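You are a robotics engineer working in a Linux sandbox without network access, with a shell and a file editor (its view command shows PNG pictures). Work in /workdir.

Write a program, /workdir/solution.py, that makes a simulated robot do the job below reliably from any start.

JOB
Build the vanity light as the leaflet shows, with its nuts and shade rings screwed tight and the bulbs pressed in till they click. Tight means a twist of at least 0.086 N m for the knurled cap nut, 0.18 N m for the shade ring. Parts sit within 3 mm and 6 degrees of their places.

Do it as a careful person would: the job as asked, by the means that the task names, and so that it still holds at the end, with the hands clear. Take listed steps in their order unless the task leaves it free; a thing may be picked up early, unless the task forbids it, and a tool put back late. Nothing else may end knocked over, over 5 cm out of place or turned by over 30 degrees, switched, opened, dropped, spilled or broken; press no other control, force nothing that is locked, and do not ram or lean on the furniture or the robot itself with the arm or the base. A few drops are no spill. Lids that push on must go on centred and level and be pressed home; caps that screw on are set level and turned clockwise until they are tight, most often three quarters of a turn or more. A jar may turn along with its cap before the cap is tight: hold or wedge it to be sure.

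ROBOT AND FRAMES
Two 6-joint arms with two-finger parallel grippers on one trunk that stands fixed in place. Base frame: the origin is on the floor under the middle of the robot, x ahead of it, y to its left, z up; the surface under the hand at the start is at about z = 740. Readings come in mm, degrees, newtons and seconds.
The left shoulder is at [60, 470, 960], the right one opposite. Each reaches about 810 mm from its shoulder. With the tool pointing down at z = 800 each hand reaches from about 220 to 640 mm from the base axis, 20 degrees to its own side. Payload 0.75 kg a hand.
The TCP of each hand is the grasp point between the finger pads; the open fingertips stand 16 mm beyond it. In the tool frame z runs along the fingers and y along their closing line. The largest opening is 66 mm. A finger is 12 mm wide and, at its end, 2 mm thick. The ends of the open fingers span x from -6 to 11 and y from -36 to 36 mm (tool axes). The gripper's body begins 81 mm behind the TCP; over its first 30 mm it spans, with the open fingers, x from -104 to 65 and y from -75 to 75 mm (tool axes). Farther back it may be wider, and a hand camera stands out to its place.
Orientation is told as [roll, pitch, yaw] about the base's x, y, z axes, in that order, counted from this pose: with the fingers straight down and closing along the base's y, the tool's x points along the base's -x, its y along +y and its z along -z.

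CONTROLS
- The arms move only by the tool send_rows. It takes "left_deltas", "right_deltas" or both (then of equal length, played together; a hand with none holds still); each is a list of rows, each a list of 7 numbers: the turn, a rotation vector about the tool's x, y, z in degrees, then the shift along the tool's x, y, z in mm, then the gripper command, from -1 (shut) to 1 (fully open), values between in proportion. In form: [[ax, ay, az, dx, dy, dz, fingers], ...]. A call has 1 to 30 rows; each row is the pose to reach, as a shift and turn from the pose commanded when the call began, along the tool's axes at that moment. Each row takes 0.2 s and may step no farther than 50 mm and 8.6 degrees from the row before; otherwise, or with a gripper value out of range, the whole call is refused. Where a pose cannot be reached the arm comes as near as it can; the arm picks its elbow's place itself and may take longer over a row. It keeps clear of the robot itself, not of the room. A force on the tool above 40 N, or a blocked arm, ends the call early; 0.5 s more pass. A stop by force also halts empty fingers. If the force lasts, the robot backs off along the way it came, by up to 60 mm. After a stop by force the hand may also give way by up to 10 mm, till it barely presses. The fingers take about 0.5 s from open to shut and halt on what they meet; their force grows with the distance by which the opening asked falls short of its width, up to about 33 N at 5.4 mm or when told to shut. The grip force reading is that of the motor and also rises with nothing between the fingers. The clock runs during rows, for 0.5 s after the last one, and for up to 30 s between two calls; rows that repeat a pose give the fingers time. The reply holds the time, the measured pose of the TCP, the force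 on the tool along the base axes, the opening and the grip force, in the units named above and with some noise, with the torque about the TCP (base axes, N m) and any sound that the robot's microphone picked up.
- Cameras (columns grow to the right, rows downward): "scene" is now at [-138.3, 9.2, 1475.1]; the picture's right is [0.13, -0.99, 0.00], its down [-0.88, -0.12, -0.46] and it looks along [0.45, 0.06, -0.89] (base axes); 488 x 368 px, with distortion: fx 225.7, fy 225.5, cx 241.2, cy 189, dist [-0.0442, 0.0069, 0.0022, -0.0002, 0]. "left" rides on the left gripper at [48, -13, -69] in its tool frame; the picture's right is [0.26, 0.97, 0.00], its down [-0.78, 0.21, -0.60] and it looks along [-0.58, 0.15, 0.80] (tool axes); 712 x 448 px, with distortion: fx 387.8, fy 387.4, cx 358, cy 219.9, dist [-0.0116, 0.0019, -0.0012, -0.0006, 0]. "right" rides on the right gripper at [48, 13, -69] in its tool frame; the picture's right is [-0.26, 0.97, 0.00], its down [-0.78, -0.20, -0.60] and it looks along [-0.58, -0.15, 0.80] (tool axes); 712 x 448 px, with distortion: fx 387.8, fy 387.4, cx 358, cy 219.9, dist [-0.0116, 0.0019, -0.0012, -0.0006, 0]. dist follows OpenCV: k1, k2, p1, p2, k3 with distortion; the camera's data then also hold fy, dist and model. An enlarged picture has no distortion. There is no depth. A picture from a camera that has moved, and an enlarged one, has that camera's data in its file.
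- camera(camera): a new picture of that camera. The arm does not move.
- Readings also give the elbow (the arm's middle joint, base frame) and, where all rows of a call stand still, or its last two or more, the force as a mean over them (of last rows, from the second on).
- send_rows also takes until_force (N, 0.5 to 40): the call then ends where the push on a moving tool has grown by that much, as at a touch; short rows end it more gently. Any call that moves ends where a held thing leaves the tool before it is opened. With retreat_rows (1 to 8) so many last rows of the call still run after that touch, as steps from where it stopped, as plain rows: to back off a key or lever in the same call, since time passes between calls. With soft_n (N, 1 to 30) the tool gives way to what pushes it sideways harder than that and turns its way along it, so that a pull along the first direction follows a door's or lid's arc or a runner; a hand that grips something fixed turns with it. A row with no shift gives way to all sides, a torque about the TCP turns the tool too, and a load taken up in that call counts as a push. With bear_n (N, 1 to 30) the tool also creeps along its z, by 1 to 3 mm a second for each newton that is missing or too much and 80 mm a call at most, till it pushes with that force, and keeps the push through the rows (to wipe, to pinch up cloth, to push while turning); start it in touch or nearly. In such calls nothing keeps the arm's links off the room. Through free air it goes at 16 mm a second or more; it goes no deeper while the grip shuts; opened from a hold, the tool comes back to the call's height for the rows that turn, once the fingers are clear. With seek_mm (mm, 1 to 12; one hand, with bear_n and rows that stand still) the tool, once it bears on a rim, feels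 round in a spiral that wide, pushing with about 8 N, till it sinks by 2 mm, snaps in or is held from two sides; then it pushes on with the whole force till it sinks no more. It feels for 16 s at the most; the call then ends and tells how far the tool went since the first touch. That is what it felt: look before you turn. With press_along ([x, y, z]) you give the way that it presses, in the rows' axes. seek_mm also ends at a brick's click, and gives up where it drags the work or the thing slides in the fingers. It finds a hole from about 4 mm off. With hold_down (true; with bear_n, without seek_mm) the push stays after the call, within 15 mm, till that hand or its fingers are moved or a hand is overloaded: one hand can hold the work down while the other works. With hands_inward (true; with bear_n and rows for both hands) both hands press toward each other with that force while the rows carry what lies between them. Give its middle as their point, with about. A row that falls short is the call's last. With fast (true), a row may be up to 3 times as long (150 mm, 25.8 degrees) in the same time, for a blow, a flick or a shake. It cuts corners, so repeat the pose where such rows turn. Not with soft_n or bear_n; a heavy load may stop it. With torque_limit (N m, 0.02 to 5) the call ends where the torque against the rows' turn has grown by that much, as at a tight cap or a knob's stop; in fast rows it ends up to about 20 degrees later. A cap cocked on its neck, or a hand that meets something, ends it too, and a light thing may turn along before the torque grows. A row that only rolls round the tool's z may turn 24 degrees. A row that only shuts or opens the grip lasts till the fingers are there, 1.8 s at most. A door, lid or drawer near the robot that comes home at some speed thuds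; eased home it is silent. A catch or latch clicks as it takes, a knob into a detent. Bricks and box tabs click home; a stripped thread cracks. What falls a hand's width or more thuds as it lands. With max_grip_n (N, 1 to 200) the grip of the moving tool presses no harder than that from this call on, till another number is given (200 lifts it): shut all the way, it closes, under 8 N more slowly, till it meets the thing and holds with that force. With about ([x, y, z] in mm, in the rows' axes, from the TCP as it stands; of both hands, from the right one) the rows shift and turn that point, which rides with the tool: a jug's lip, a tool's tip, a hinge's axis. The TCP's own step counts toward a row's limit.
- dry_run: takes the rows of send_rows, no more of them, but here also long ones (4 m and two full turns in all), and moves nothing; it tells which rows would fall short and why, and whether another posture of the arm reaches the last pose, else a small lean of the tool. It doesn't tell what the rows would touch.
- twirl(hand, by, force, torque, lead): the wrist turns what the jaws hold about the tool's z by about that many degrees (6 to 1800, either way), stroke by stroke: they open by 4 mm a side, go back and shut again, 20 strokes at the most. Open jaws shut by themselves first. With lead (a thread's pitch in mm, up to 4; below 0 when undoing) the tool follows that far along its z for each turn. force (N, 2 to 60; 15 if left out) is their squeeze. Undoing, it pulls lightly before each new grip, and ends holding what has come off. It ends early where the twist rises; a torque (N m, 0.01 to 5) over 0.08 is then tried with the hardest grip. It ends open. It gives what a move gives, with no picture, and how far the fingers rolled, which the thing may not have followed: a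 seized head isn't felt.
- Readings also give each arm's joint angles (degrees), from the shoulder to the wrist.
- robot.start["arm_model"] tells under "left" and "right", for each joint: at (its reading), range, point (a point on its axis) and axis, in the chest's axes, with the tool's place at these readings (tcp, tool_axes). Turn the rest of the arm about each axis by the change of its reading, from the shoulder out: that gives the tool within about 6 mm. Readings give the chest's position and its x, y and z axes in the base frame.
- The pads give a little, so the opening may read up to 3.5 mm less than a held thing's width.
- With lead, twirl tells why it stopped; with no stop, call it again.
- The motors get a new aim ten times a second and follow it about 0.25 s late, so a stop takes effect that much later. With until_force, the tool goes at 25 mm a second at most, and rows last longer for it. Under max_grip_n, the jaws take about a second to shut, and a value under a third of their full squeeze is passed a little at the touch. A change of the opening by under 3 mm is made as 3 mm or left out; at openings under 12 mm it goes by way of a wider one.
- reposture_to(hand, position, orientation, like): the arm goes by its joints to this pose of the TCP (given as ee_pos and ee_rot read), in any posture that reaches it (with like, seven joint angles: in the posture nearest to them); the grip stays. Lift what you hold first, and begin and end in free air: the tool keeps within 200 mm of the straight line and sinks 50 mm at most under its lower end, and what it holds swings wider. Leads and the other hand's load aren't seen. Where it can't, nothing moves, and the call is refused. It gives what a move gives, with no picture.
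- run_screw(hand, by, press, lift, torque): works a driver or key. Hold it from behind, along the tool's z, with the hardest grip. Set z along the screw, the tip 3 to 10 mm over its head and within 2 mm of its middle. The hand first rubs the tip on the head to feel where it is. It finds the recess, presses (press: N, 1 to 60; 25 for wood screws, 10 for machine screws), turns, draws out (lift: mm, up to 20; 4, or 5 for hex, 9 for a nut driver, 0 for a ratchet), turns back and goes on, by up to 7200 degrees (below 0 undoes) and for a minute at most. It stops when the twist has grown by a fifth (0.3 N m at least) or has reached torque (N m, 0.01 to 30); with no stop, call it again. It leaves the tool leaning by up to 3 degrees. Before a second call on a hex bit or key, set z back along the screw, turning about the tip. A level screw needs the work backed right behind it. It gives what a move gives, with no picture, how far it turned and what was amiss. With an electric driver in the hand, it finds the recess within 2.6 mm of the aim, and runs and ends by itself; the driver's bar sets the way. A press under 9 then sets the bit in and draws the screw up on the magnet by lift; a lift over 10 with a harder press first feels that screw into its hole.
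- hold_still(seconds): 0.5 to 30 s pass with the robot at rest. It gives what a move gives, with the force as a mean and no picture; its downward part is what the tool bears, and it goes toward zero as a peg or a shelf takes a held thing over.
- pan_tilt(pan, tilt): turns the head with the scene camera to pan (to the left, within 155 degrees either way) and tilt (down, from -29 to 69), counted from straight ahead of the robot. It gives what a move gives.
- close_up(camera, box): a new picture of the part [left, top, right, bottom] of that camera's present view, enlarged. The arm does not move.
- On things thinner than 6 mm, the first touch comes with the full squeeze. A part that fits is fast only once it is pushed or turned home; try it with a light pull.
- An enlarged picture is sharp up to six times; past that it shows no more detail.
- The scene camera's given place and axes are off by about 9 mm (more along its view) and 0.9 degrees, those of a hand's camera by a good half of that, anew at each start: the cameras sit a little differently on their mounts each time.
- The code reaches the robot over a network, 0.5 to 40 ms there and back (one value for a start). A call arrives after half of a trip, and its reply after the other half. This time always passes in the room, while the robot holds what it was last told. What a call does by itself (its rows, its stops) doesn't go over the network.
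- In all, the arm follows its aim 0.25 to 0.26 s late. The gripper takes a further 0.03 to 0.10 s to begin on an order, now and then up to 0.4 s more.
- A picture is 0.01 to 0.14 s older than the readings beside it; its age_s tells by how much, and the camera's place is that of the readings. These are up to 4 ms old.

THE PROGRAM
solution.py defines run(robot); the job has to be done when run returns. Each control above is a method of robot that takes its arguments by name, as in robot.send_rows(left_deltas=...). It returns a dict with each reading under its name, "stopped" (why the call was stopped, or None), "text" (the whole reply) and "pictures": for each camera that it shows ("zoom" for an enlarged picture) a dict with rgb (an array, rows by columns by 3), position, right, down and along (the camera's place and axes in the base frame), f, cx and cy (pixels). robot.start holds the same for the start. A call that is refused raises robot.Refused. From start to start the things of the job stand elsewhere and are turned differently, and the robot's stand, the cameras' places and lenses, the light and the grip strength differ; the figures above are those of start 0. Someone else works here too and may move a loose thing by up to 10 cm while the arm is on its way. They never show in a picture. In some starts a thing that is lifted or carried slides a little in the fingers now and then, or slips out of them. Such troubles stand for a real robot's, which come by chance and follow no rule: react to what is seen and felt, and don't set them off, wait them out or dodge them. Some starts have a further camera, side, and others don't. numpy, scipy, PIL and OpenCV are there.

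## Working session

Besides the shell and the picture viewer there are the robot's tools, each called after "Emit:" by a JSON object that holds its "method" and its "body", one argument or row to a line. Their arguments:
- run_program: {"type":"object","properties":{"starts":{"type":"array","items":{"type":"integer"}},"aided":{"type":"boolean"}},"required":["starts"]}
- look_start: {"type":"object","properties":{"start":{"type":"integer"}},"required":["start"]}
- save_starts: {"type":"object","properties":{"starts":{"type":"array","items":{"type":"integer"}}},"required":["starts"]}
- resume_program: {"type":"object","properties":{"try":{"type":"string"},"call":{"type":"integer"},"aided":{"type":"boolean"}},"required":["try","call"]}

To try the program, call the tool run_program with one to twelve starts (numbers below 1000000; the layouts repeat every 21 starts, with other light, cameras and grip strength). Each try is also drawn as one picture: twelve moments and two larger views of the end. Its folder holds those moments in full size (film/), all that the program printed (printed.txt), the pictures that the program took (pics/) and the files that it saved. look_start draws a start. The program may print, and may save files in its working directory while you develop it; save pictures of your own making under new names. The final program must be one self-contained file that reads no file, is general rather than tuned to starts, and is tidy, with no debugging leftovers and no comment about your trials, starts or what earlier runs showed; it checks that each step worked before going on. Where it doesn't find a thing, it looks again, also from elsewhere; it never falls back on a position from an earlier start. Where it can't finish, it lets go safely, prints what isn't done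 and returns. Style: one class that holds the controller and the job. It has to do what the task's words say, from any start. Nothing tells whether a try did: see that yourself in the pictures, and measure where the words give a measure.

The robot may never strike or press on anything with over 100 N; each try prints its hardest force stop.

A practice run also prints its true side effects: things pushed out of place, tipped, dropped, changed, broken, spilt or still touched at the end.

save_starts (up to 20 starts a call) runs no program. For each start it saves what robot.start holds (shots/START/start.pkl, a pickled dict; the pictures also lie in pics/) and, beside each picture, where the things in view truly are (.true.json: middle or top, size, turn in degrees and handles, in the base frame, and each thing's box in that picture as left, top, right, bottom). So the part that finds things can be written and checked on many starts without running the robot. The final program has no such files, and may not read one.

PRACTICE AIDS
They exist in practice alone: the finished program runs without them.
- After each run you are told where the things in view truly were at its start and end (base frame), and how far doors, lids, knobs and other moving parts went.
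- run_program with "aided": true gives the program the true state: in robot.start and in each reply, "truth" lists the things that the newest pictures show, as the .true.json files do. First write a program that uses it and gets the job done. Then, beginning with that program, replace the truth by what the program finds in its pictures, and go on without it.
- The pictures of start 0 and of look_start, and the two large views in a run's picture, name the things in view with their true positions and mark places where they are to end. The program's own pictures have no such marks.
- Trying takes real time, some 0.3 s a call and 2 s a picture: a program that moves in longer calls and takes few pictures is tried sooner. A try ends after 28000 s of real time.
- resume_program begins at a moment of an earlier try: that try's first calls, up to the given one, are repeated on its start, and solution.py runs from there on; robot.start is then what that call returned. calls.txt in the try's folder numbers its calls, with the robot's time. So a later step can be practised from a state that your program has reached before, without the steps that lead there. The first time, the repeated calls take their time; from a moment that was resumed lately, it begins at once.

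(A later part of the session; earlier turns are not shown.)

```bash
cd /workdir && ls && wc -l src/*.py && cat build.py && cat d1.py && cat harness.py
```

```text
G.pkl
__pycache__
alltruth.pkl
an1.py
an10.py
an11.py
an12.py
an13.py
an14.py
an15.py
an15b.py
an16.py
an17.py
an18.py
an19.py
an2.py
an20.py
an21.py
an22.py
an23.py
an24.py
an25.py
an26.py
an3.py
an30.py
an31.py
an32.py
an33.py
an4.py
an5.py
an6.py
an7.py
an8.py
an9.py
build.py
d1.py
dev.py
exp1.py
exp2.py
exp3.py
exp4.py
exp5.py
exp6.py
exp7.py
exp8.py
far.py
fingers.pkl
fric.pkl
harness.py
kin.py
lf.py
lf2.py
lg.py
lib.py
m1.png
m2.png
m3.png
mock.py
models.py
mont.py
nt.sh
old
pics
pl1.py
pl2.py
poses.pkl
poses2.pkl
rp.py
runs
shots
solution.py
src
start0
sub.py
sv.py
sv2.py
sv3.py
sv4.py
sv5.py
sv6.py
sv7.py
t1.py
t2.py
t3.py
tr.py
truths.py
  110 src/arms.py
  238 src/job.py
  122 src/look.py
  173 src/plan.py
  187 src/survey.py
  159 src/things.py
  370 src/vision.py
  296 src/work.py
 1655 total
"""python3 build.py [dev files...]: concatenates the parts into lib.py and solution.py. 'lib': only lib.py; 'final': no debug lines"""
import sys,os
parts=['vision','arms','things','job','look','survey','plan','work']
s=''.join(open(f'/workdir/src/{p}.py').read().rstrip('\n')+'\n' for p in parts if os.path.exists(f'/workdir/src/{p}.py'))
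dbg="\n\nD6=np.array([1,1,1,57.3,57.3,57.3])\nVanityLight.note=lambda *a:None\n"
open('/workdir/lib.py','w').write(s+dbg)
if sys.argv[1:]==['final']:
    open('/workdir/solution.py','w').write(''.join(l for l in s.splitlines(True) if not l.rstrip().endswith('#dbg')))
elif sys.argv[1:]!=['lib']:
    open('/workdir/solution.py','w').write(s+dbg+''.join('\n\n'+open(f).read() for f in sys.argv[1:]))
class Dev(VanityLight):
    def told(self,arm,T):
        q,d=self.joints(arm,T); return 'lean %.0f d %.0f q456 %s'%(degrees_between(T[:3,2],-UP),d,np.degrees(q[3:]).round())
    def advance(self,kind):
        self.robot.keep(); super().advance(kind)
    def prove(self,arm,slot):
        if not slot.done or slot.y<=0: return
        gap=KINDS[slot.kind].width+11
        self.roll(arm,[(0,0,gap)]+[(a,0,gap) for a in self.sweep(arm,0)]); self.roll(arm,[(0,0,0)],max_grip_n=200)
        for k in range(10):
            self.roll(arm,[(8,0,0)]*2); self.note('      prove twist %.3f'%self.twist(arm),'tips',carry(inverse(self.fixture)@self.tool(arm),[0,0,16]))
    def true(self,kind,T):
        name={'bar':'cover bar','nut':'cap nut','cup':'socket cup','gasket':'gasket','shade':'dish','ring':'shade ring','bulb':'bulb'}[kind]
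        c=carry(T,SHAPES[kind].middle); L=[t for t in self.robot.__dict__.get('truth',[]) if name in t['name']]
        if L:
            t=min(L,key=lambda t:np.linalg.norm(c-t['centre'])); self.note('      TRUE',t['centre'],'tilt',t['tilt'],'ft',t['foot_top_z'],'est-true',(c-t['centre']).round(1)); return np.linalg.norm(c-t['centre'])
        return 0
    def check_seat(self,arm,slot,height):
        super().check_seat(arm,slot,height); self.true(slot.kind,self.pose_of(slot.part))
    def sight_part(self,arm,part,P):
        try: P=super().sight_part(arm,part,P)
        except Hitch:
            if self.true(part.kind,P)>15: raise
            self.note('FALSE ALARM'); self.parts.append(part); self.phantoms.pop()
        self.true(part.kind,P); return P
    def sight_load(self,view):
        r=super().sight_load(view); self.true(view.arm.held.part.kind,view.tool@view.arm.held.T); return r
    def number(self): return int(os.getcwd().split('start')[-1])
    def main(self):
        if self.fixture is None: self.survey()
        for kind in [k for k in KINDS if k not in SKIP.get(self.number(),())]:
            hitches=0
            while not all(slot.done for slot in self.slots if slot.kind==kind):
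                try: self.advance(kind)
                except Hitch as h:
                    self.note('HITCH',h); hitches+=1
                    if hitches>2: raise
SKIP={4:('nut',),6:('nut',)}
import os, pickle, time, traceback
class Logged:
    """dev only: logs all calls (pictures without pixels: they lie in pics/)"""
    def __init__(self, robot):
        self.r=robot; self.start=robot.start; self.Refused=robot.Refused; self.log=[]; self.job=None; self.notes=open('notes.txt','w'); self.t=robot.start.get('time_s',0); self.n=0; self.t0=time.time()
    def strip(self,r): return {**r,'pictures':{c:{a:b for a,b in p.items() if a!='rgb'} for c,p in r['pictures'].items()}}
    def note(self,*a): print(f'[{self.n} {self.t:.1f}]',*a,file=self.notes,flush=True)
    def __getattr__(self,n):
        f=getattr(self.r,n)
        def call(**k):
            try: r=f(**k)
            except self.Refused as e: self.note('REFUSED',n,e); raise
            self.t=r.get('time_s',self.t); self.n+=1
            st={a.name:dict(aim=None if a.aim is None else a.aim.copy(),way=a.way.copy(),lead=a.lead.copy(),asked=getattr(a,'asked',None),before=a.q.copy()) for a in self.job.arms} if self.job else None
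            self.log.append((n,k,self.strip(r),st))
            if r.get('truth'): self.truth=r['truth']
            if r['stopped']: self.note('STOPPED',n,r['stopped'])
            for line in r['text'].split('\n'):
                if n not in('camera','close_up') and not line.startswith(('time_s','left_','right_','chest','head pan','left joints','right joints','stops so far','stopped in')) and line.strip(): self.note('   >',n,line[:400])
            return r
        return call
    def save(self): pickle.dump((self.strip(self.start),self.log),open('log.pkl','wb')); self.note('real seconds',round(time.time()-self.t0))
    def keep(self):
        pickle.dump({k:v for k,v in vars(self.job).items() if k not in('robot','note','reply')},open(f'state_{self.n}.pkl','wb')); self.note('KEPT',self.n)
def run(robot):
    np.set_printoptions(precision=2,suppress=True,linewidth=200)
    r=Logged(robot)
    if 'RESUME' in globals():
        job=Dev.__new__(Dev); job.robot=r; r.n=RESUME[1]
        if os.path.exists(f'/workdir/runs/{RESUME[0]}/state_{r.n}.pkl'):
            vars(job).update(pickle.load(open(f'/workdir/runs/{RESUME[0]}/state_{r.n}.pkl','rb'))); job.reply=robot.start
    else: job=Dev(r)
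    r.job=job; job.note=r.note
    try: job.main()
    except Exception:
        r.note(traceback.format_exc()); print(traceback.format_exc()[-300:])
    finally: r.save()
```

```bash
cd /workdir && cat src/vision.py src/arms.py src/things.py src/job.py
```

```text
import math
from types import SimpleNamespace as Record

import cv2
import numpy as np
from scipy.spatial import ConvexHull
from scipy.spatial.transform import Rotation

UP = np.array([0.0, 0.0, 1.0])


# ---------------------------------------------------------------- poses (4 x 4, mm and radians)

def unit(v):
    v = np.asarray(v, float)
    return v / np.maximum(np.linalg.norm(v, axis=-1, keepdims=True), 1e-12)


def turn(rotvec):
    return cv2.Rodrigues(np.asarray(rotvec, float))[0]


def rotvec(R):
    return Rotation.from_matrix(R[:3, :3]).as_rotvec()


def pose(position=(0, 0, 0), R=None):
    T = np.eye(4)
    T[:3, 3] = position
    if R is not None:
        T[:3, :3] = R[:3, :3]
    return T


def inverse(T):
    return pose(-T[:3, :3].T @ T[:3, 3], T[:3, :3].T)


def carry(T, points):
    return np.asarray(points, float) @ T[:3, :3].T + T[:3, 3]


def shifted(T, by):
    return pose(T[:3, 3] + by, T)


def swing(a, b):
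    """The smallest rotation that takes direction a to direction b."""
    a, b = unit(a), unit(b)
    axis = np.cross(a, b)
    if np.linalg.norm(axis) < 1e-9 and a @ b < 0:
        axis = np.cross(a, np.eye(3)[np.argmin(abs(a))])
        return turn(unit(axis) * math.pi)
    return turn(unit(axis) * math.atan2(np.linalg.norm(axis), a @ b))


def degrees_between(a, b):
    return math.degrees(math.acos(np.clip(unit(a) @ unit(b), -1, 1)))


def difference(A, B):
    """Shift and rotation vector from pose B to pose A, in their common frame."""
    return np.r_[A[:3, 3] - B[:3, 3], rotvec(A[:3, :3] @ B[:3, :3].T)]


def moved(T, step):
    """The inverse of difference: T shifted, and turned about its own origin."""
    return pose(T[:3, 3] + step[:3], turn(step[3:]) @ T[:3, :3])


def lever(arm):
    """Takes a shift and turn at one point to the shift and turn at another, arm away from it."""
    B = np.eye(6)
    B[:3, 3:] = np.cross(np.eye(3), arm).T
    return B


def too_long(rows):
    """Whether any of these rows steps farther than a plain row may."""
    rows = np.vstack([np.zeros(7), rows])
    turns = Rotation.from_rotvec(rows[:, :3], degrees=True)
    return (np.linalg.norm(np.diff(rows[:, 3:6], axis=0), axis=1).max() > 49.5
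            or np.degrees((turns[:-1].inv() * turns[1:]).magnitude()).max() > 8.5)


# ---------------------------------------------------------------- shapes

def lathe(profile, rims, walls, balls=()):
    """A solid of revolution about z. The profile (r, z) runs anticlockwise; rims lists the corners that show
    as edges, walls the segments whose outline shows, balls the heights and radii of its spheres."""
    P = np.array(profile, float)
    D = np.roll(P, -1, 0) - P
    N = unit(np.c_[D[:, 1], -D[:, 0]])
    return Record(kind="lathe", P=P, D=D, N=N, rims=list(rims), walls=list(walls), balls=list(balls),
                  middle=np.array([0, 0, (P[:, 1].min() + P[:, 1].max()) / 2]),
                  size=math.hypot(P[:, 0].max(), np.ptp(P[:, 1]) / 2))


def block(length, width, low, high, holes=(), feet=True):
    """A box along y, with round holes (y, radius) in its top."""
    x, y = width / 2, length / 2
    ring = [(-x, -y), (x, -y), (x, y), (-x, y)]
    lines = []
    for a, b in zip(ring, ring[1:] + ring[:1]):
        lines += [((*a, high), (*b, high)), ((*a, low), (*a, high))]
        if feet:
            lines.append(((*a, low), (*b, low)))
    return Record(kind="block", lines=np.array(lines, float), holes=list(holes), top=high,
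                  normals=np.r_[np.eye(3), -np.eye(3)], offsets=np.array([x, y, high, x, y, -low]),
                  middle=np.array([0, 0, (low + high) / 2]), size=math.hypot(x, y, (high - low) / 2))


def hull(corners, lines=()):
    """A convex solid; lines are the pairs of corners whose edge shows."""
    corners = np.array(corners, float)
    faces = np.unique(ConvexHull(corners).equations.round(6), axis=0)
    middle = (corners.min(0) + corners.max(0)) / 2
    return Record(kind="block", lines=corners[np.array(lines, int).reshape(-1, 2)], holes=[], normals=faces[:, :3],
                  offsets=-faces[:, 3], middle=middle, size=np.linalg.norm(corners - middle, axis=1).max())


def circle(radius, step):
    a = np.linspace(0, 2 * math.pi, int(np.clip(2 * math.pi * radius / step, 12, 120)), endpoint=False)
    return np.c_[np.cos(a), np.sin(a), 0 * a], np.c_[-np.sin(a), np.cos(a), 0 * a]


def outline(shape, eye, step):
    """Points on a shape's edges as seen from eye: places, tangents and the way out of the solid."""
    found = []
    if shape.kind == "block":
        for a, b in shape.lines:
            n = max(int(np.linalg.norm(b - a) / (1.5 * step)), 1)
            X = a + (b - a) * ((np.arange(n) + 0.5) / n)[:, None]
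            found.append((X, np.tile(unit(b - a), (n, 1)), 0 * X))
        for y, radius in shape.holes:
            out, along = circle(radius, step)
            found.append((out * radius + [0, y, shape.top], along, 0 * out))
    else:
        for i in shape.rims:
            (r, z), n = shape.P[i], unit(shape.N[i] + shape.N[i - 1])
            out, along = circle(r, step)
            found.append((out * r + [0, 0, z], along, out * n[0] + UP * n[1]))
        for z, radius in shape.balls:
            sine, R = radius / max(np.linalg.norm(eye - UP * z), radius), swing(UP, eye - UP * z)
            out, along = circle(radius, step)
            out = (out * math.sqrt(1 - sine ** 2) + UP * sine) @ R.T
            found.append((UP * z + out * radius, along @ R.T, out))
        reach, bearing = math.hypot(eye[0], eye[1]), math.atan2(eye[1], eye[0])
        for i in shape.walls:
            n = max(int(round(np.linalg.norm(shape.D[i]) / step)), 1)
            r, z = (shape.P[i] + shape.D[i] * ((np.arange(n) + 0.5) / n)[:, None]).T
            nr, nz = shape.N[i]
            c = (nr * r - nz * (eye[2] - z)) / (nr * reach + 1e-9)
            r, z, c = (v[abs(c) < 0.97] for v in (r, z, c))
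            for side in (1, -1):
                a = bearing + side * np.arccos(c)
                out = np.c_[np.cos(a), np.sin(a), 0 * a]
                X, N = out * r[:, None] + UP * z[:, None], out * nr + UP * nz
                found.append((X, unit(np.cross(N, eye - X)), N))
    return [np.concatenate(v) for v in zip(*found)] if found else [np.zeros((0, 3))] * 3


def hides(shape, points, eye):
    """Which points the shape hides from eye (all in the shape's frame)."""
    hidden = np.zeros(len(points), bool)
    rays = unit(eye - points)
    to = shape.middle - points
    along = np.maximum((to * rays).sum(1), 0)
    near = np.linalg.norm(to - rays * along[:, None], axis=1) < shape.size + 1
    X, V = points[near], rays[near]
    if shape.kind == "block":
        rate = V @ shape.normals.T
        t = (shape.offsets - 0.3 - X @ shape.normals.T) / np.where(abs(rate) < 1e-9, 1e-9, rate)
        hidden[near] = np.where(rate < 0, t, 0).max(1, initial=0) < np.where(rate >= 0, t, 1e9).min(1, initial=1e9)
        return hidden
    r0, z0 = shape.P.T
    dr, dz = shape.D.T
    dz = np.where(abs(dz) < 1e-3, 1e-3, dz)
    s0, s1 = (X[:, 2:] - z0) / dz, V[:, 2:] / dz
    p, q = r0 + dr * s0, dr * s1
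    a = (V[:, :2] ** 2).sum(1)[:, None] - q * q
    b = (X[:, :2] * V[:, :2]).sum(1)[:, None] - p * q
    root = b * b - a * ((X[:, :2] ** 2).sum(1)[:, None] - p * p)
    for sign in (1, -1):
        t = (sign * np.sqrt(abs(root)) - b) / np.where(abs(a) < 1e-12, 1e-12, a)
        s = s0 + s1 * t
        hidden[near] |= ((root > 0) & (t > 0) & (s >= 0) & (s <= 1)).any(1)
    return hidden


# ---------------------------------------------------------------- pictures

def smoothed(rgb):
    return cv2.GaussianBlur(np.log(rgb.astype(np.float32) + 25), (0, 0), 0.8)


def view_of(picture):
    """A picture made ready for edge finding. T is the camera's pose: x right, y down, z along."""
    u, _, vt = np.linalg.svd(np.array([picture[k] for k in ("right", "down", "along")], float).T)
    rgb = np.asarray(picture["rgb"])
    return Record(T=pose(picture["position"], u @ vt), rgb=rgb, image=smoothed(rgb), size=np.array(rgb.shape[1::-1]),
                  f=np.array([picture["f"], picture.get("fy", picture["f"])], float),
                  c=np.array([picture["cx"], picture["cy"]], float),
                  dist=np.array(picture.get("dist", np.zeros(5)), float))


def pixels(view, X):
    """Where points given in the camera's frame show in the picture."""
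    depth = np.maximum(X[..., 2], 1e-3)
    x, y = np.clip(X[..., 0] / depth, -2, 2), np.clip(X[..., 1] / depth, -2, 2)
    k1, k2, p1, p2, k3 = view.dist
    s = x * x + y * y
    k = 1 + s * (k1 + s * (k2 + s * k3))
    return np.stack([x * k + 2 * p1 * x * y + p2 * (s + 2 * x * x),
                     y * k + 2 * p2 * x * y + p1 * (s + 2 * y * y)], -1) * view.f + view.c


def project(view, X):
    return pixels(view, carry(inverse(view.T), X))


def on_level(view, uv, z):
    """Where the rays through pixels meet the level z."""
    K = np.array([[view.f[0], 0, view.c[0]], [0, view.f[1], view.c[1]], [0, 0, 1]])
    xy = cv2.undistortPoints(np.asarray(uv, float).reshape(-1, 1, 2), K, view.dist)[:, 0]
    rays = np.c_[xy, np.ones(len(xy))] @ view.T[:3, :3].T
    return (view.T[:3, 3] + rays * ((z - view.T[2, 3]) / rays[:, 2:])).reshape(np.shape(uv)[:-1] + (3,))


def sample(image, uv):
    uv = np.asarray(uv, np.float32)
    flat = uv.reshape(-1, uv.shape[-2], 2)
    values = [cv2.remap(image, part, None, cv2.INTER_LINEAR, borderMode=cv2.BORDER_REPLICATE)
              for part in np.array_split(flat, len(flat) // 30000 + 1)]
    return np.concatenate(values).reshape(uv.shape[:-1] + image.shape[2:])


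def edges_of(view, solids, screens=(), spacing=5.0):
    """The visible edge points of solids, a list of (shape, pose), with their pixels and normals there."""
    eye, found = view.T[:3, 3], []
    for shape, T in solids:
        own = carry(inverse(T), eye)
        distance = max(np.linalg.norm(own - shape.middle) - 0.5 * min(shape.size, 100), 40)
        X, along, out = outline(shape, own, spacing * distance / view.f[0])
        found.append((carry(T, X), along @ T[:3, :3].T, out @ T[:3, :3].T))
    X, along, out = (np.concatenate(v) for v in zip(*found))
    C = carry(inverse(view.T), X)
    uv = pixels(view, C)
    keep = (C[:, 2] > 20) & (uv > 4).all(1) & (uv < view.size - 5).all(1)
    for shape, T in list(solids) + list(screens):
        back = inverse(T)
        keep[keep] = ~hides(shape, carry(back, (X + 0.4 * out)[keep]), carry(back, eye))
    X, uv = X[keep], uv[keep]
    tangent = unit(project(view, X + 0.1 * along[keep]) - uv)
    return Record(X=X, uv=uv, normal=np.c_[-tangent[:, 1], tangent[:, 0]], tangent=tangent)


def edge_strength(view, edges, reach):
    """The picture's contrast across each edge point, at each whole pixel up to reach to both sides."""
    steps = np.arange(-reach - 1, reach + 2)[None, :, None]
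    line = edges.uv[:, None] + steps * edges.normal[:, None]
    colour = sum(sample(view.image, line + k * edges.tangent[:, None]) for k in (-1.5, 0, 1.5)) / 3
    return np.sqrt((((colour[:, 2:] - colour[:, :-2]) / 2) ** 2).mean(-1))


def edge_peaks(view, edges, reach):
    """For each edge point, the offsets (pixels) of the picture's edges near it and their worth (0 to 1)."""
    s = edge_strength(view, edges, reach + 1)
    left, mid, right = s[:, :-2], s[:, 1:-1], s[:, 2:]
    offset = np.arange(-reach, reach + 1) + np.clip((right - left) / (2 * np.maximum(2 * mid - left - right, 1e-9)), -0.5, 0.5)
    worth = mid ** 2 / (mid ** 2 + 0.025 ** 2) * ((mid >= left) & (mid > right) & (mid > 0.008))
    return offset, worth


def normal_rows(view, edges, origin):
    """How each edge point moves across its edge (pixels) as its body shifts, or turns about origin."""
    C = carry(inverse(view.T), edges.X)
    n = edges.normal * view.f
    g = np.c_[n, -(n * C[:, :2]).sum(1) / C[:, 2]] / C[:, 2:] @ view.T[:3, :3].T
    return np.c_[g, np.cross(edges.X - origin, g)]


def fit_body(views, solids, T, spread, screens=(), reaches=(10, 6, 3, 2), prior=None, spacing=5.0):
    """Moves a body (solids posed in its frame, now at T) till its edges lie on those of the pictures.
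    spread is the 6 x 6 covariance of the prior pose, in the terms of difference()."""
    prior = T if prior is None else prior
    stiffness = np.linalg.inv(spread)
    result = Record(T=T, score=0.0, count=0, information=np.zeros((6, 6)))
    for reach in reaches:
        rows, offsets, worths = [], [], []
        for view in views:
            edges = edges_of(view, [(s, T @ P) for s, P in solids], list(screens) + getattr(view, "screens", []), spacing)
            if len(edges.X):
                offset, worth = edge_peaks(view, edges, reach + 2)
                rows.append(normal_rows(view, edges, T[:3, 3]))
                offsets.append(offset)
                worths.append(worth)
        if sum(map(len, rows)) < 8:
            return Record(T=T, score=0.0, count=0, information=np.zeros((6, 6)))
        J, offset, worth = np.concatenate(rows), np.concatenate(offsets), np.concatenate(worths)
        known, step = difference(T, prior), np.zeros(6)
        for width in np.geomspace(reach * 0.6, max(reach * 0.25, 0.7), 5):
            miss = offset - (J @ step)[:, None]
            vote = worth * np.exp(-0.5 * (miss / width) ** 2)
            total = vote.sum(1)
            target = (vote * offset).sum(1) / np.maximum(total, 1e-9)
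            weight = total / (total + 0.15) * np.minimum(total + 0.2, 1) / (2.0 * max(width, 1))
            information = J.T @ (J * weight[:, None])
            step = np.linalg.solve(information + stiffness, J.T @ (weight * target) - stiffness @ known)
        T = moved(T, step)
        miss = offset - (J @ step)[:, None]
        result = Record(T=T, score=float((worth * np.exp(-0.5 * (miss / 1.0) ** 2)).max(1).mean()), count=len(J),
                        information=information)
    return result


def spread_of(shift, degrees):
    return np.diag(np.r_[np.broadcast_to(shift, 3), np.radians(np.broadcast_to(degrees, 3))] ** 2)


def edge_maps(image, slack):
    """For each of eight directions, how clearly an edge with that normal passes within slack pixels."""
    gx, gy = (cv2.Sobel(image, cv2.CV_32F, i, 1 - i, ksize=3, scale=1 / 8) for i in (1, 0))
    xx, xy, yy = ((a * b).mean(-1) for a, b in ((gx, gx), (gx, gy), (gy, gy)))
    total, maps = xx + yy + 1e-9, []
    disc = cv2.getStructuringElement(cv2.MORPH_ELLIPSE, (2 * slack + 1,) * 2)
    for a in np.arange(8) * math.pi / 8:
        c, s = np.float32(math.cos(a)), np.float32(math.sin(a))
        across = c * c * xx + 2 * c * s * xy + s * s * yy
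        clear = across / (across + np.float32(0.03 ** 2)) * (across / total) ** 4
        maps.append(cv2.GaussianBlur(cv2.dilate(clear, disc), (0, 0), 0.5 + 0.5 * slack))
    return np.array(maps)


def direction_bins(normals):
    return np.round(np.arctan2(normals[:, 1], normals[:, 0]) / (math.pi / 8)).astype(int) % 8


def best_places(score, count, apart, least=0.0):
< truncated lines 340-606 >
...g."""
    shape, over = SHAPES[kind], BALL if kind == "bulb" else SHAPES[kind]
    R = spins(2, heading) @ spins(1, math.radians(77 if kind == "bulb" else 90))
    low = (shape.P[:, 1] * R[2, 2] - shape.P[:, 0] * abs(R[2, 0])).min()
    return pose(place - R @ over.middle * [1, 1, 0] - UP * low, R)


def lean_of(T):
    """How far a tool's pose leans from pointing straight down, in degrees."""
    return degrees_between(T[:3, 2], -UP)


def tipped(kind, grip):
    """A part's pose over its resting one when it is let go. It may tip a little, so that the hand leans less."""
    tilt = math.radians(np.clip(lean_of(grip.T) - 35, 0, 25))
    return pose(UP * SHAPES[kind].size * math.sin(tilt), turn(unit(np.cross(grip.T[:3, 2], -UP)) * tilt))


def colour_of(view, shape, T, screens):
    """A solid's lightness against what is round it, its yellowness, and the lightness of what is round it
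    against the bright parts of the picture, all as logarithms."""
    eye = view.T[:3, 3]
    X = carry(T, skin(shape, shape.size / 5))
    X = X + 0.8 * unit(eye - X)
    around = carry(T, shape.middle) + circle(shape.size, 3)[0] @ view.T[:3, :3].T * (1.15 * shape.size + 4)
    colours = []
    for points, solids in ((X, [(shape, T)] + screens), (around, view.screens)):
        uv = project(view, points)
        keep = (uv > 0).all(1) & (uv < view.size - 1).all(1)
        for solid, P in solids:
            keep[keep] = ~hides(solid, carry(inverse(P), points[keep]), carry(inverse(P), eye))
        colours.append(np.median(sample(view.image, uv[keep]) if keep.any() else view.image[::8, ::8].reshape(-1, 3), 0))
    own, ground = colours
    return np.array([own[1] - ground[1], own[0] - own[2], ground[1] - np.percentile(view.image[::8, ::8, 1], 85)])


class Hitch(Exception):
    """A step went wrong and has to be tried again."""


class VanityLight:
    """Builds the vanity light. Poses are in the base frame, as the calibrated arms know it."""

    def __init__(self, robot):
        self.robot = robot
        self.arms = [self.new_arm("left", 1), self.new_arm("right", -1)]
        self.take_readings(robot.start)
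        self.fixture = self.mat = None
        self.doubt = np.diag(np.r_[ARM_SPREAD, ARM_SPREAD, np.zeros(6)] ** 2)
        self.doubt[36:, 36:] = np.kron(np.ones((2, 2)), np.diag([100, 100, 0.3]) ** 2)
        self.parts, self.phantoms, self.last_seen = [], [], {}
        self.slots = [Record(kind=kind, y=y, part=None, done=False, turned=0.0) for kind in KINDS for y in KINDS[kind].posts]

    # ------------------------------------------------------------ where the arms are

    def new_arm(self, name, side):
        start = self.robot.start
        shoulder = np.array(start["arm_model"][name]["point"][1]) + np.round(start["chest position"])
        arm = Record(name=name, side=side, shoulder=shoulder, error=np.zeros(18), mount=camera_mount(side),
                     lead=np.zeros((2, 6)), way=np.ones(6, int), aim=None, sure=False, opening=OPENING,
                     held=None, parked=False)
        view = view_of(start["pictures"][name])
        arm.told_mount = inverse(self.told_pose(arm, start)) @ view.T
        arm.lens = Record(f=view.f, c=view.c, dist=view.dist, size=view.size)
        return arm

    @staticmethod
    def told_pose(arm, reply):
        R = Rotation.from_euler("xyz", reply[arm.name + "_ee_rot"], degrees=True).as_matrix()
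        return pose(reply[arm.name + "_ee_pos"], R @ DOWN)

    def take_readings(self, reply):
        self.reply = reply
        for arm in self.arms:
            arm.q = backward(shifted(self.told_pose(arm, reply), -arm.shoulder))[0]
            arm.gap = reply[arm.name + "_finger_gap"]
            if reply["stopped"] or arm.aim is None:
                arm.aim, arm.sure = arm.q, False

    @staticmethod
    def tool(arm, q=None):
        """The pose of the fingers at the joint readings q (one set or many), or at the present ones."""
        e = arm.error
        return pose(arm.shoulder + e[6:9], turn(e[9:12])) @ forward((arm.q if q is None else q) + e[:6]) @ moved(pose(), e[12:])

    @staticmethod
    def joints(arm, T):
        """The inverse of tool(), with the wrist's distance from the shoulder."""
        e = arm.error
        q, distance = backward(inverse(pose(arm.shoulder + e[6:9], turn(e[9:12]))) @ T @ inverse(moved(pose(), e[12:])))
        return q - e[:6], distance

    def sighting_model(self, view):
        """How the fixture, as a view shows it, moves with the unknowns (both arms' errors, the fixture's and
        the mat's place), and the scatter that they do not explain."""
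        arm, p = view.arm, view.tool[:3, 3]
        first, out = 18 * (arm.side < 0), lever(self.fixture[:3, 3] - p)
        J = np.zeros((6, 42))
        J[:, first:first + 18] = out @ np.hstack([jacobian(view.q + arm.error[:6]), lever(p - arm.shoulder),
                                                  np.kron(np.eye(2), view.tool[:3, :3])])
        J[[0, 1, 5], [36, 37, 38]] = -1
        return J, out @ spread_of([0.35, 0.35, 0.7], 0.15) @ out.T

    def unsettle_fixture(self, shift, degrees):
        """The fixture stands loose; after a touch its place is less sure."""
        self.doubt[36:39, 36:39] += np.diag([shift, shift, math.radians(degrees)]) ** 2

    def calibrate(self, view, fit):
        """An iterated Kalman step: corrects the arm's errors and the fixture's place by a fit of the fixture."""
        seen, total, blur = inverse(view.tool) @ fit.T, np.zeros(42), 2 * np.linalg.inv(fit.information + 1e-6 * np.eye(6))
        self.doubt[:36, :36] += np.diag(np.kron([view.arm.side > 0, view.arm.side < 0], 0.03 * ARM_SPREAD) ** 2)
        J, scatter = self.sighting_model(view)
        miss = difference(self.fixture, fit.T)
        surprise = miss @ np.linalg.solve(J @ self.doubt @ J.T + scatter + blur, miss)
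        if surprise > 25:
            self.unsettle_fixture(max(5.0, np.linalg.norm(miss[:2])), max(1.0, abs(math.degrees(miss[5]))))
        told = difference(fit.T @ inverse(self.fixture) @ view.tool, view.tool) * D6  #dbg
        for _ in range(3):
            J, scatter = self.sighting_model(view)
            gain = self.doubt @ J.T @ np.linalg.inv(J @ self.doubt @ J.T + scatter + blur)
            step = gain @ (difference(self.fixture, view.tool @ seen) + J @ total) - total
            total += step
            for k, arm in enumerate(self.arms):
                arm.error = arm.error + step[18 * k:18 * k + 18]
            self.fixture = moved(self.fixture, np.r_[step[36:38], 0, 0, 0, step[38]])
            self.placed(view)
        was, self.mat = self.mat, moved(self.mat, np.r_[total[39:41], 0, 0, 0, total[41]])
        for part in self.parts:
            part.T = part.T if part.slot else self.mat @ inverse(was) @ part.T
        self.doubt -= gain @ J @ self.doubt
        self.doubt = (self.doubt + self.doubt.T) / 2
        self.note('    calib %.2f n%d chi %.0f' % (fit.score, fit.count, surprise), told, 'fixture', total[36:39] * [1, 1, 57.3])  #dbg

    # ------------------------------------------------------------ moving

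    def lead(self, arm, q):
        """How far the joints' commands must lead them, going the way that they last went."""
        return (friction(q) + arm.lead)[arm.way, range(6)]

    def jump(self, arm, T):
        """Goes to T by the joints. From then on the commanded pose is known, which rows count from."""
        q = self.joints(arm, T)[0]
        arm.way = (q > arm.q).astype(int)
        arm.aim, arm.sure = q + self.lead(arm, q), True
        aim = shifted(forward(arm.aim), arm.shoulder)
        angles = Rotation.from_matrix(aim[:3, :3] @ DOWN).as_euler("xyz", degrees=True)
        self.take_readings(self.robot.reposture_to(hand=arm.name, position=aim[:3, 3].tolist(), orientation=angles.tolist()))

    def rows_for(self, arm, path):
        """Rows that carry the soft joints along a path of (joint readings, opening) in spite of their friction."""
        back, last, rows = inverse(forward(arm.aim)), arm.q, []
        arm.asked = np.zeros(6, bool)
        for q, opening in path:
            if q is not None:
                go = abs(q - last) > np.where((q > last) == arm.way, 0.3, 1) * LEAST_STEP
                arm.way = np.where(go, q > last, arm.way)
                arm.aim = np.where(go, q + self.lead(arm, q), arm.aim)
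                arm.asked |= go
                last = np.where(go, q, last)
            T, arm.opening = back @ forward(arm.aim), arm.opening if opening is None else opening
            rows.append(np.r_[np.degrees(rotvec(T)), T[:3, 3], 2 * arm.opening / OPENING - 1])
        return rows

    def follow(self, *moves, free=True, **options):
        """Plays paths, given as pairs of arm and path, together. A move through free air must run to its end,
        and teaches the joints' friction."""
        length = max(len(path) for _, path in moves)
        for first in range(0, length, 30):
            rows = {arm.name + "_deltas": np.array(self.rows_for(arm, (path + [(None, None)] * length)[first:min(first + 30, length)]))
                    for arm, path in moves}
            pace = {"fast": True} if any(map(too_long, rows.values())) else {}
            self.take_readings(self.robot.send_rows(**{k: v.tolist() for k, v in rows.items()}, **pace, **options))
            self.feel_loads()
            if self.reply["stopped"]:
                if free:
                    raise Hitch("a move was stopped: " + self.reply["stopped"])
                return
        for arm, _ in moves:
            if free and arm.sure and self.joints(arm, self.tool(arm))[1] < 550:
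                surprise = np.clip(arm.aim - arm.q - self.lead(arm, arm.q), -0.006, 0.006)
                arm.lead[arm.way, range(6)] += 0.15 * surprise * arm.asked

    def feel_loads(self):
        for arm in self.arms:
            if arm.held and (arm.gap < KINDS[arm.held.part.kind].least or "left the tool" in (self.reply["stopped"] or "")):
                part = arm.held.part
                part.T, arm.held = self.pose_of(part), None
                self.forget(part)
                raise Hitch(f"the {part.kind} slipped out of the fingers")

    def paced(self, arm, joints, pace=1.0, ease=True):
        """A path of evenly paced rows along a chain of joint readings, easing out at its end."""
        T = self.tool(arm, joints)
        turns = Rotation.from_matrix(np.swapaxes(T[:-1, :3, :3], 1, 2) @ T[1:, :3, :3]).magnitude()
        times = np.max([np.linalg.norm(np.diff(T[:, :3, 3], axis=0), axis=1) / 60, turns / 0.33,
                        abs(np.diff(joints, axis=0)).max(1) / 0.4], 0) / pace
        times = np.r_[0, np.cumsum(times + 1e-6)]
        end = times[-1] - ease * min(0.2, 0.3 * times[-1])
        at = np.r_[np.linspace(0, end, math.ceil(end) + 1)[1:], [times[-1]] * ease]
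        return [(q, None) for q in np.transpose([np.interp(at, times, angles) for angles in joints.T])]

    def straight(self, arm, *poses, pace=1.0, ease=True):
        """A path in straight lines through poses. A first row takes up the joints' slack, so that the tool
        sets out the right way."""
        poses = [self.tool(arm)] + list(poses)
        chain = [moved(a, difference(b, a) * t) for a, b in zip(poses, poses[1:]) for t in (0.25, 0.5, 0.75, 1)]
        joints = self.joints(arm, np.array(poses[:1] + chain))[0]
        slack = np.clip(joints[1] - arm.q, -1.1 * LEAST_STEP, 1.1 * LEAST_STEP)
        turns_back = (slack[1] > 0) != arm.way[1]
        return [(arm.q + slack, None)] * int(turns_back) + self.paced(arm, joints, pace, ease)

    def go(self, arm, *poses, pace=1.0, **options):
        self.follow((arm, self.straight(arm, *poses, pace=pace)), **options)

    def grip(self, arm, opening, **options):
        self.follow((arm, [(None, opening)]), **options)

    def raised(self, arm, T, height):
        """The joints for T raised by that much, and drawn in if it would be out of reach."""
        wrist = T[:3, 3] - HAND * T[:3, 2] + UP * height - arm.shoulder
        shift = UP * height - unit(wrist) * max(np.linalg.norm(wrist) - 585, 0) * (height > 0)
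        return np.clip(self.joints(arm, shifted(T, shift))[0], *LIMITS) if height else self.joints(arm, T)[0]

    def fly(self, arm, T, opening=None):
        """Goes to T in an arc that keeps the hand and its load clear of everything."""
        for other in self.arms:
            if other is not arm and not other.parked:
                other.parked = arm.parked = True
                self.fly(other, self.parking(other))
                other.parked = True
        arm.parked = False
        points = np.r_[BODY, finger_points(max(arm.gap, opening or 0))]
        if arm.held:
            points = np.r_[points, carry(arm.held.T, skin(SHAPES[arm.held.part.kind], 14))]
        ground, heights = self.relief(self.standing()).wide, (0, 30, 60, 100, 160)
        ups, downs = ([self.raised(arm, P, height) for height in heights] for P in (self.tool(arm), T))
        ways = self.tool(arm, np.linspace(np.array(ups)[:, None], np.array(downs)[None], 18))
        want = np.maximum(overlap(ground, ways, points) + 25, 0)
        cost = want.max(0) + want.mean(0) + 0.04 * np.add.outer(heights, heights)
        up, down = np.unravel_index(np.argmin(cost), cost.shape)
        stops = [arm.q, ups[up], downs[down], downs[0]]
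        legs = self.paced(arm, np.concatenate([np.linspace(a, b, 6) for a, b in zip(stops, stops[1:])]))
        path = [(q, opening) for q, _ in legs]
        if not arm.sure:
            self.follow((arm, path[:-1] or [(None, opening)]))
            self.jump(arm, T)
        else:
            self.follow((arm, path))

    @staticmethod
    def parking(arm):
        return pose(arm.shoulder + [290, 0, 20], DOWN)

    def settle(self, arm, goal, point, within, tries=3):
        """Brings a point of the tool's frame to where it lies at the pose goal, most exactly in the level.
        The wrist does the fine part. Returns how far off the point still is in the level."""
        for attempt in range(tries + 1):
            T = self.tool(arm)
            miss = difference(goal @ pose(point), T @ pose(point))
            off = np.linalg.norm(miss[:2])
            self.note('    settle', miss * D6)  #dbg
            miss[2] *= not -2.5 < miss[2] < 4.5
            if off < within * (1 + 0.15 * attempt) and not miss[2] or attempt == tries:
                return off
            J = lever(T[:3, :3] @ point) @ jacobian(arm.q + arm.error[:6])
            weight = 1 / np.array([0.1, 0.1, 1.3, 0.012, 0.012, 0.012])
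            for joints in ([3, 4], [0, 4], [3, 4, 5], [0, 3, 4, 5], [0, 1, 3, 4, 5], [0, 2, 3, 4, 5], [0, 1, 2, 3, 4, 5]):
                step = np.zeros(6)
                step[joints] = np.linalg.lstsq(weight[:, None] * J[:, joints], weight * miss, rcond=None)[0]
                if np.linalg.norm(weight * (miss - J @ step)) < 1.8:
                    break
            self.follow((arm, [(arm.q + step, None)]))
```

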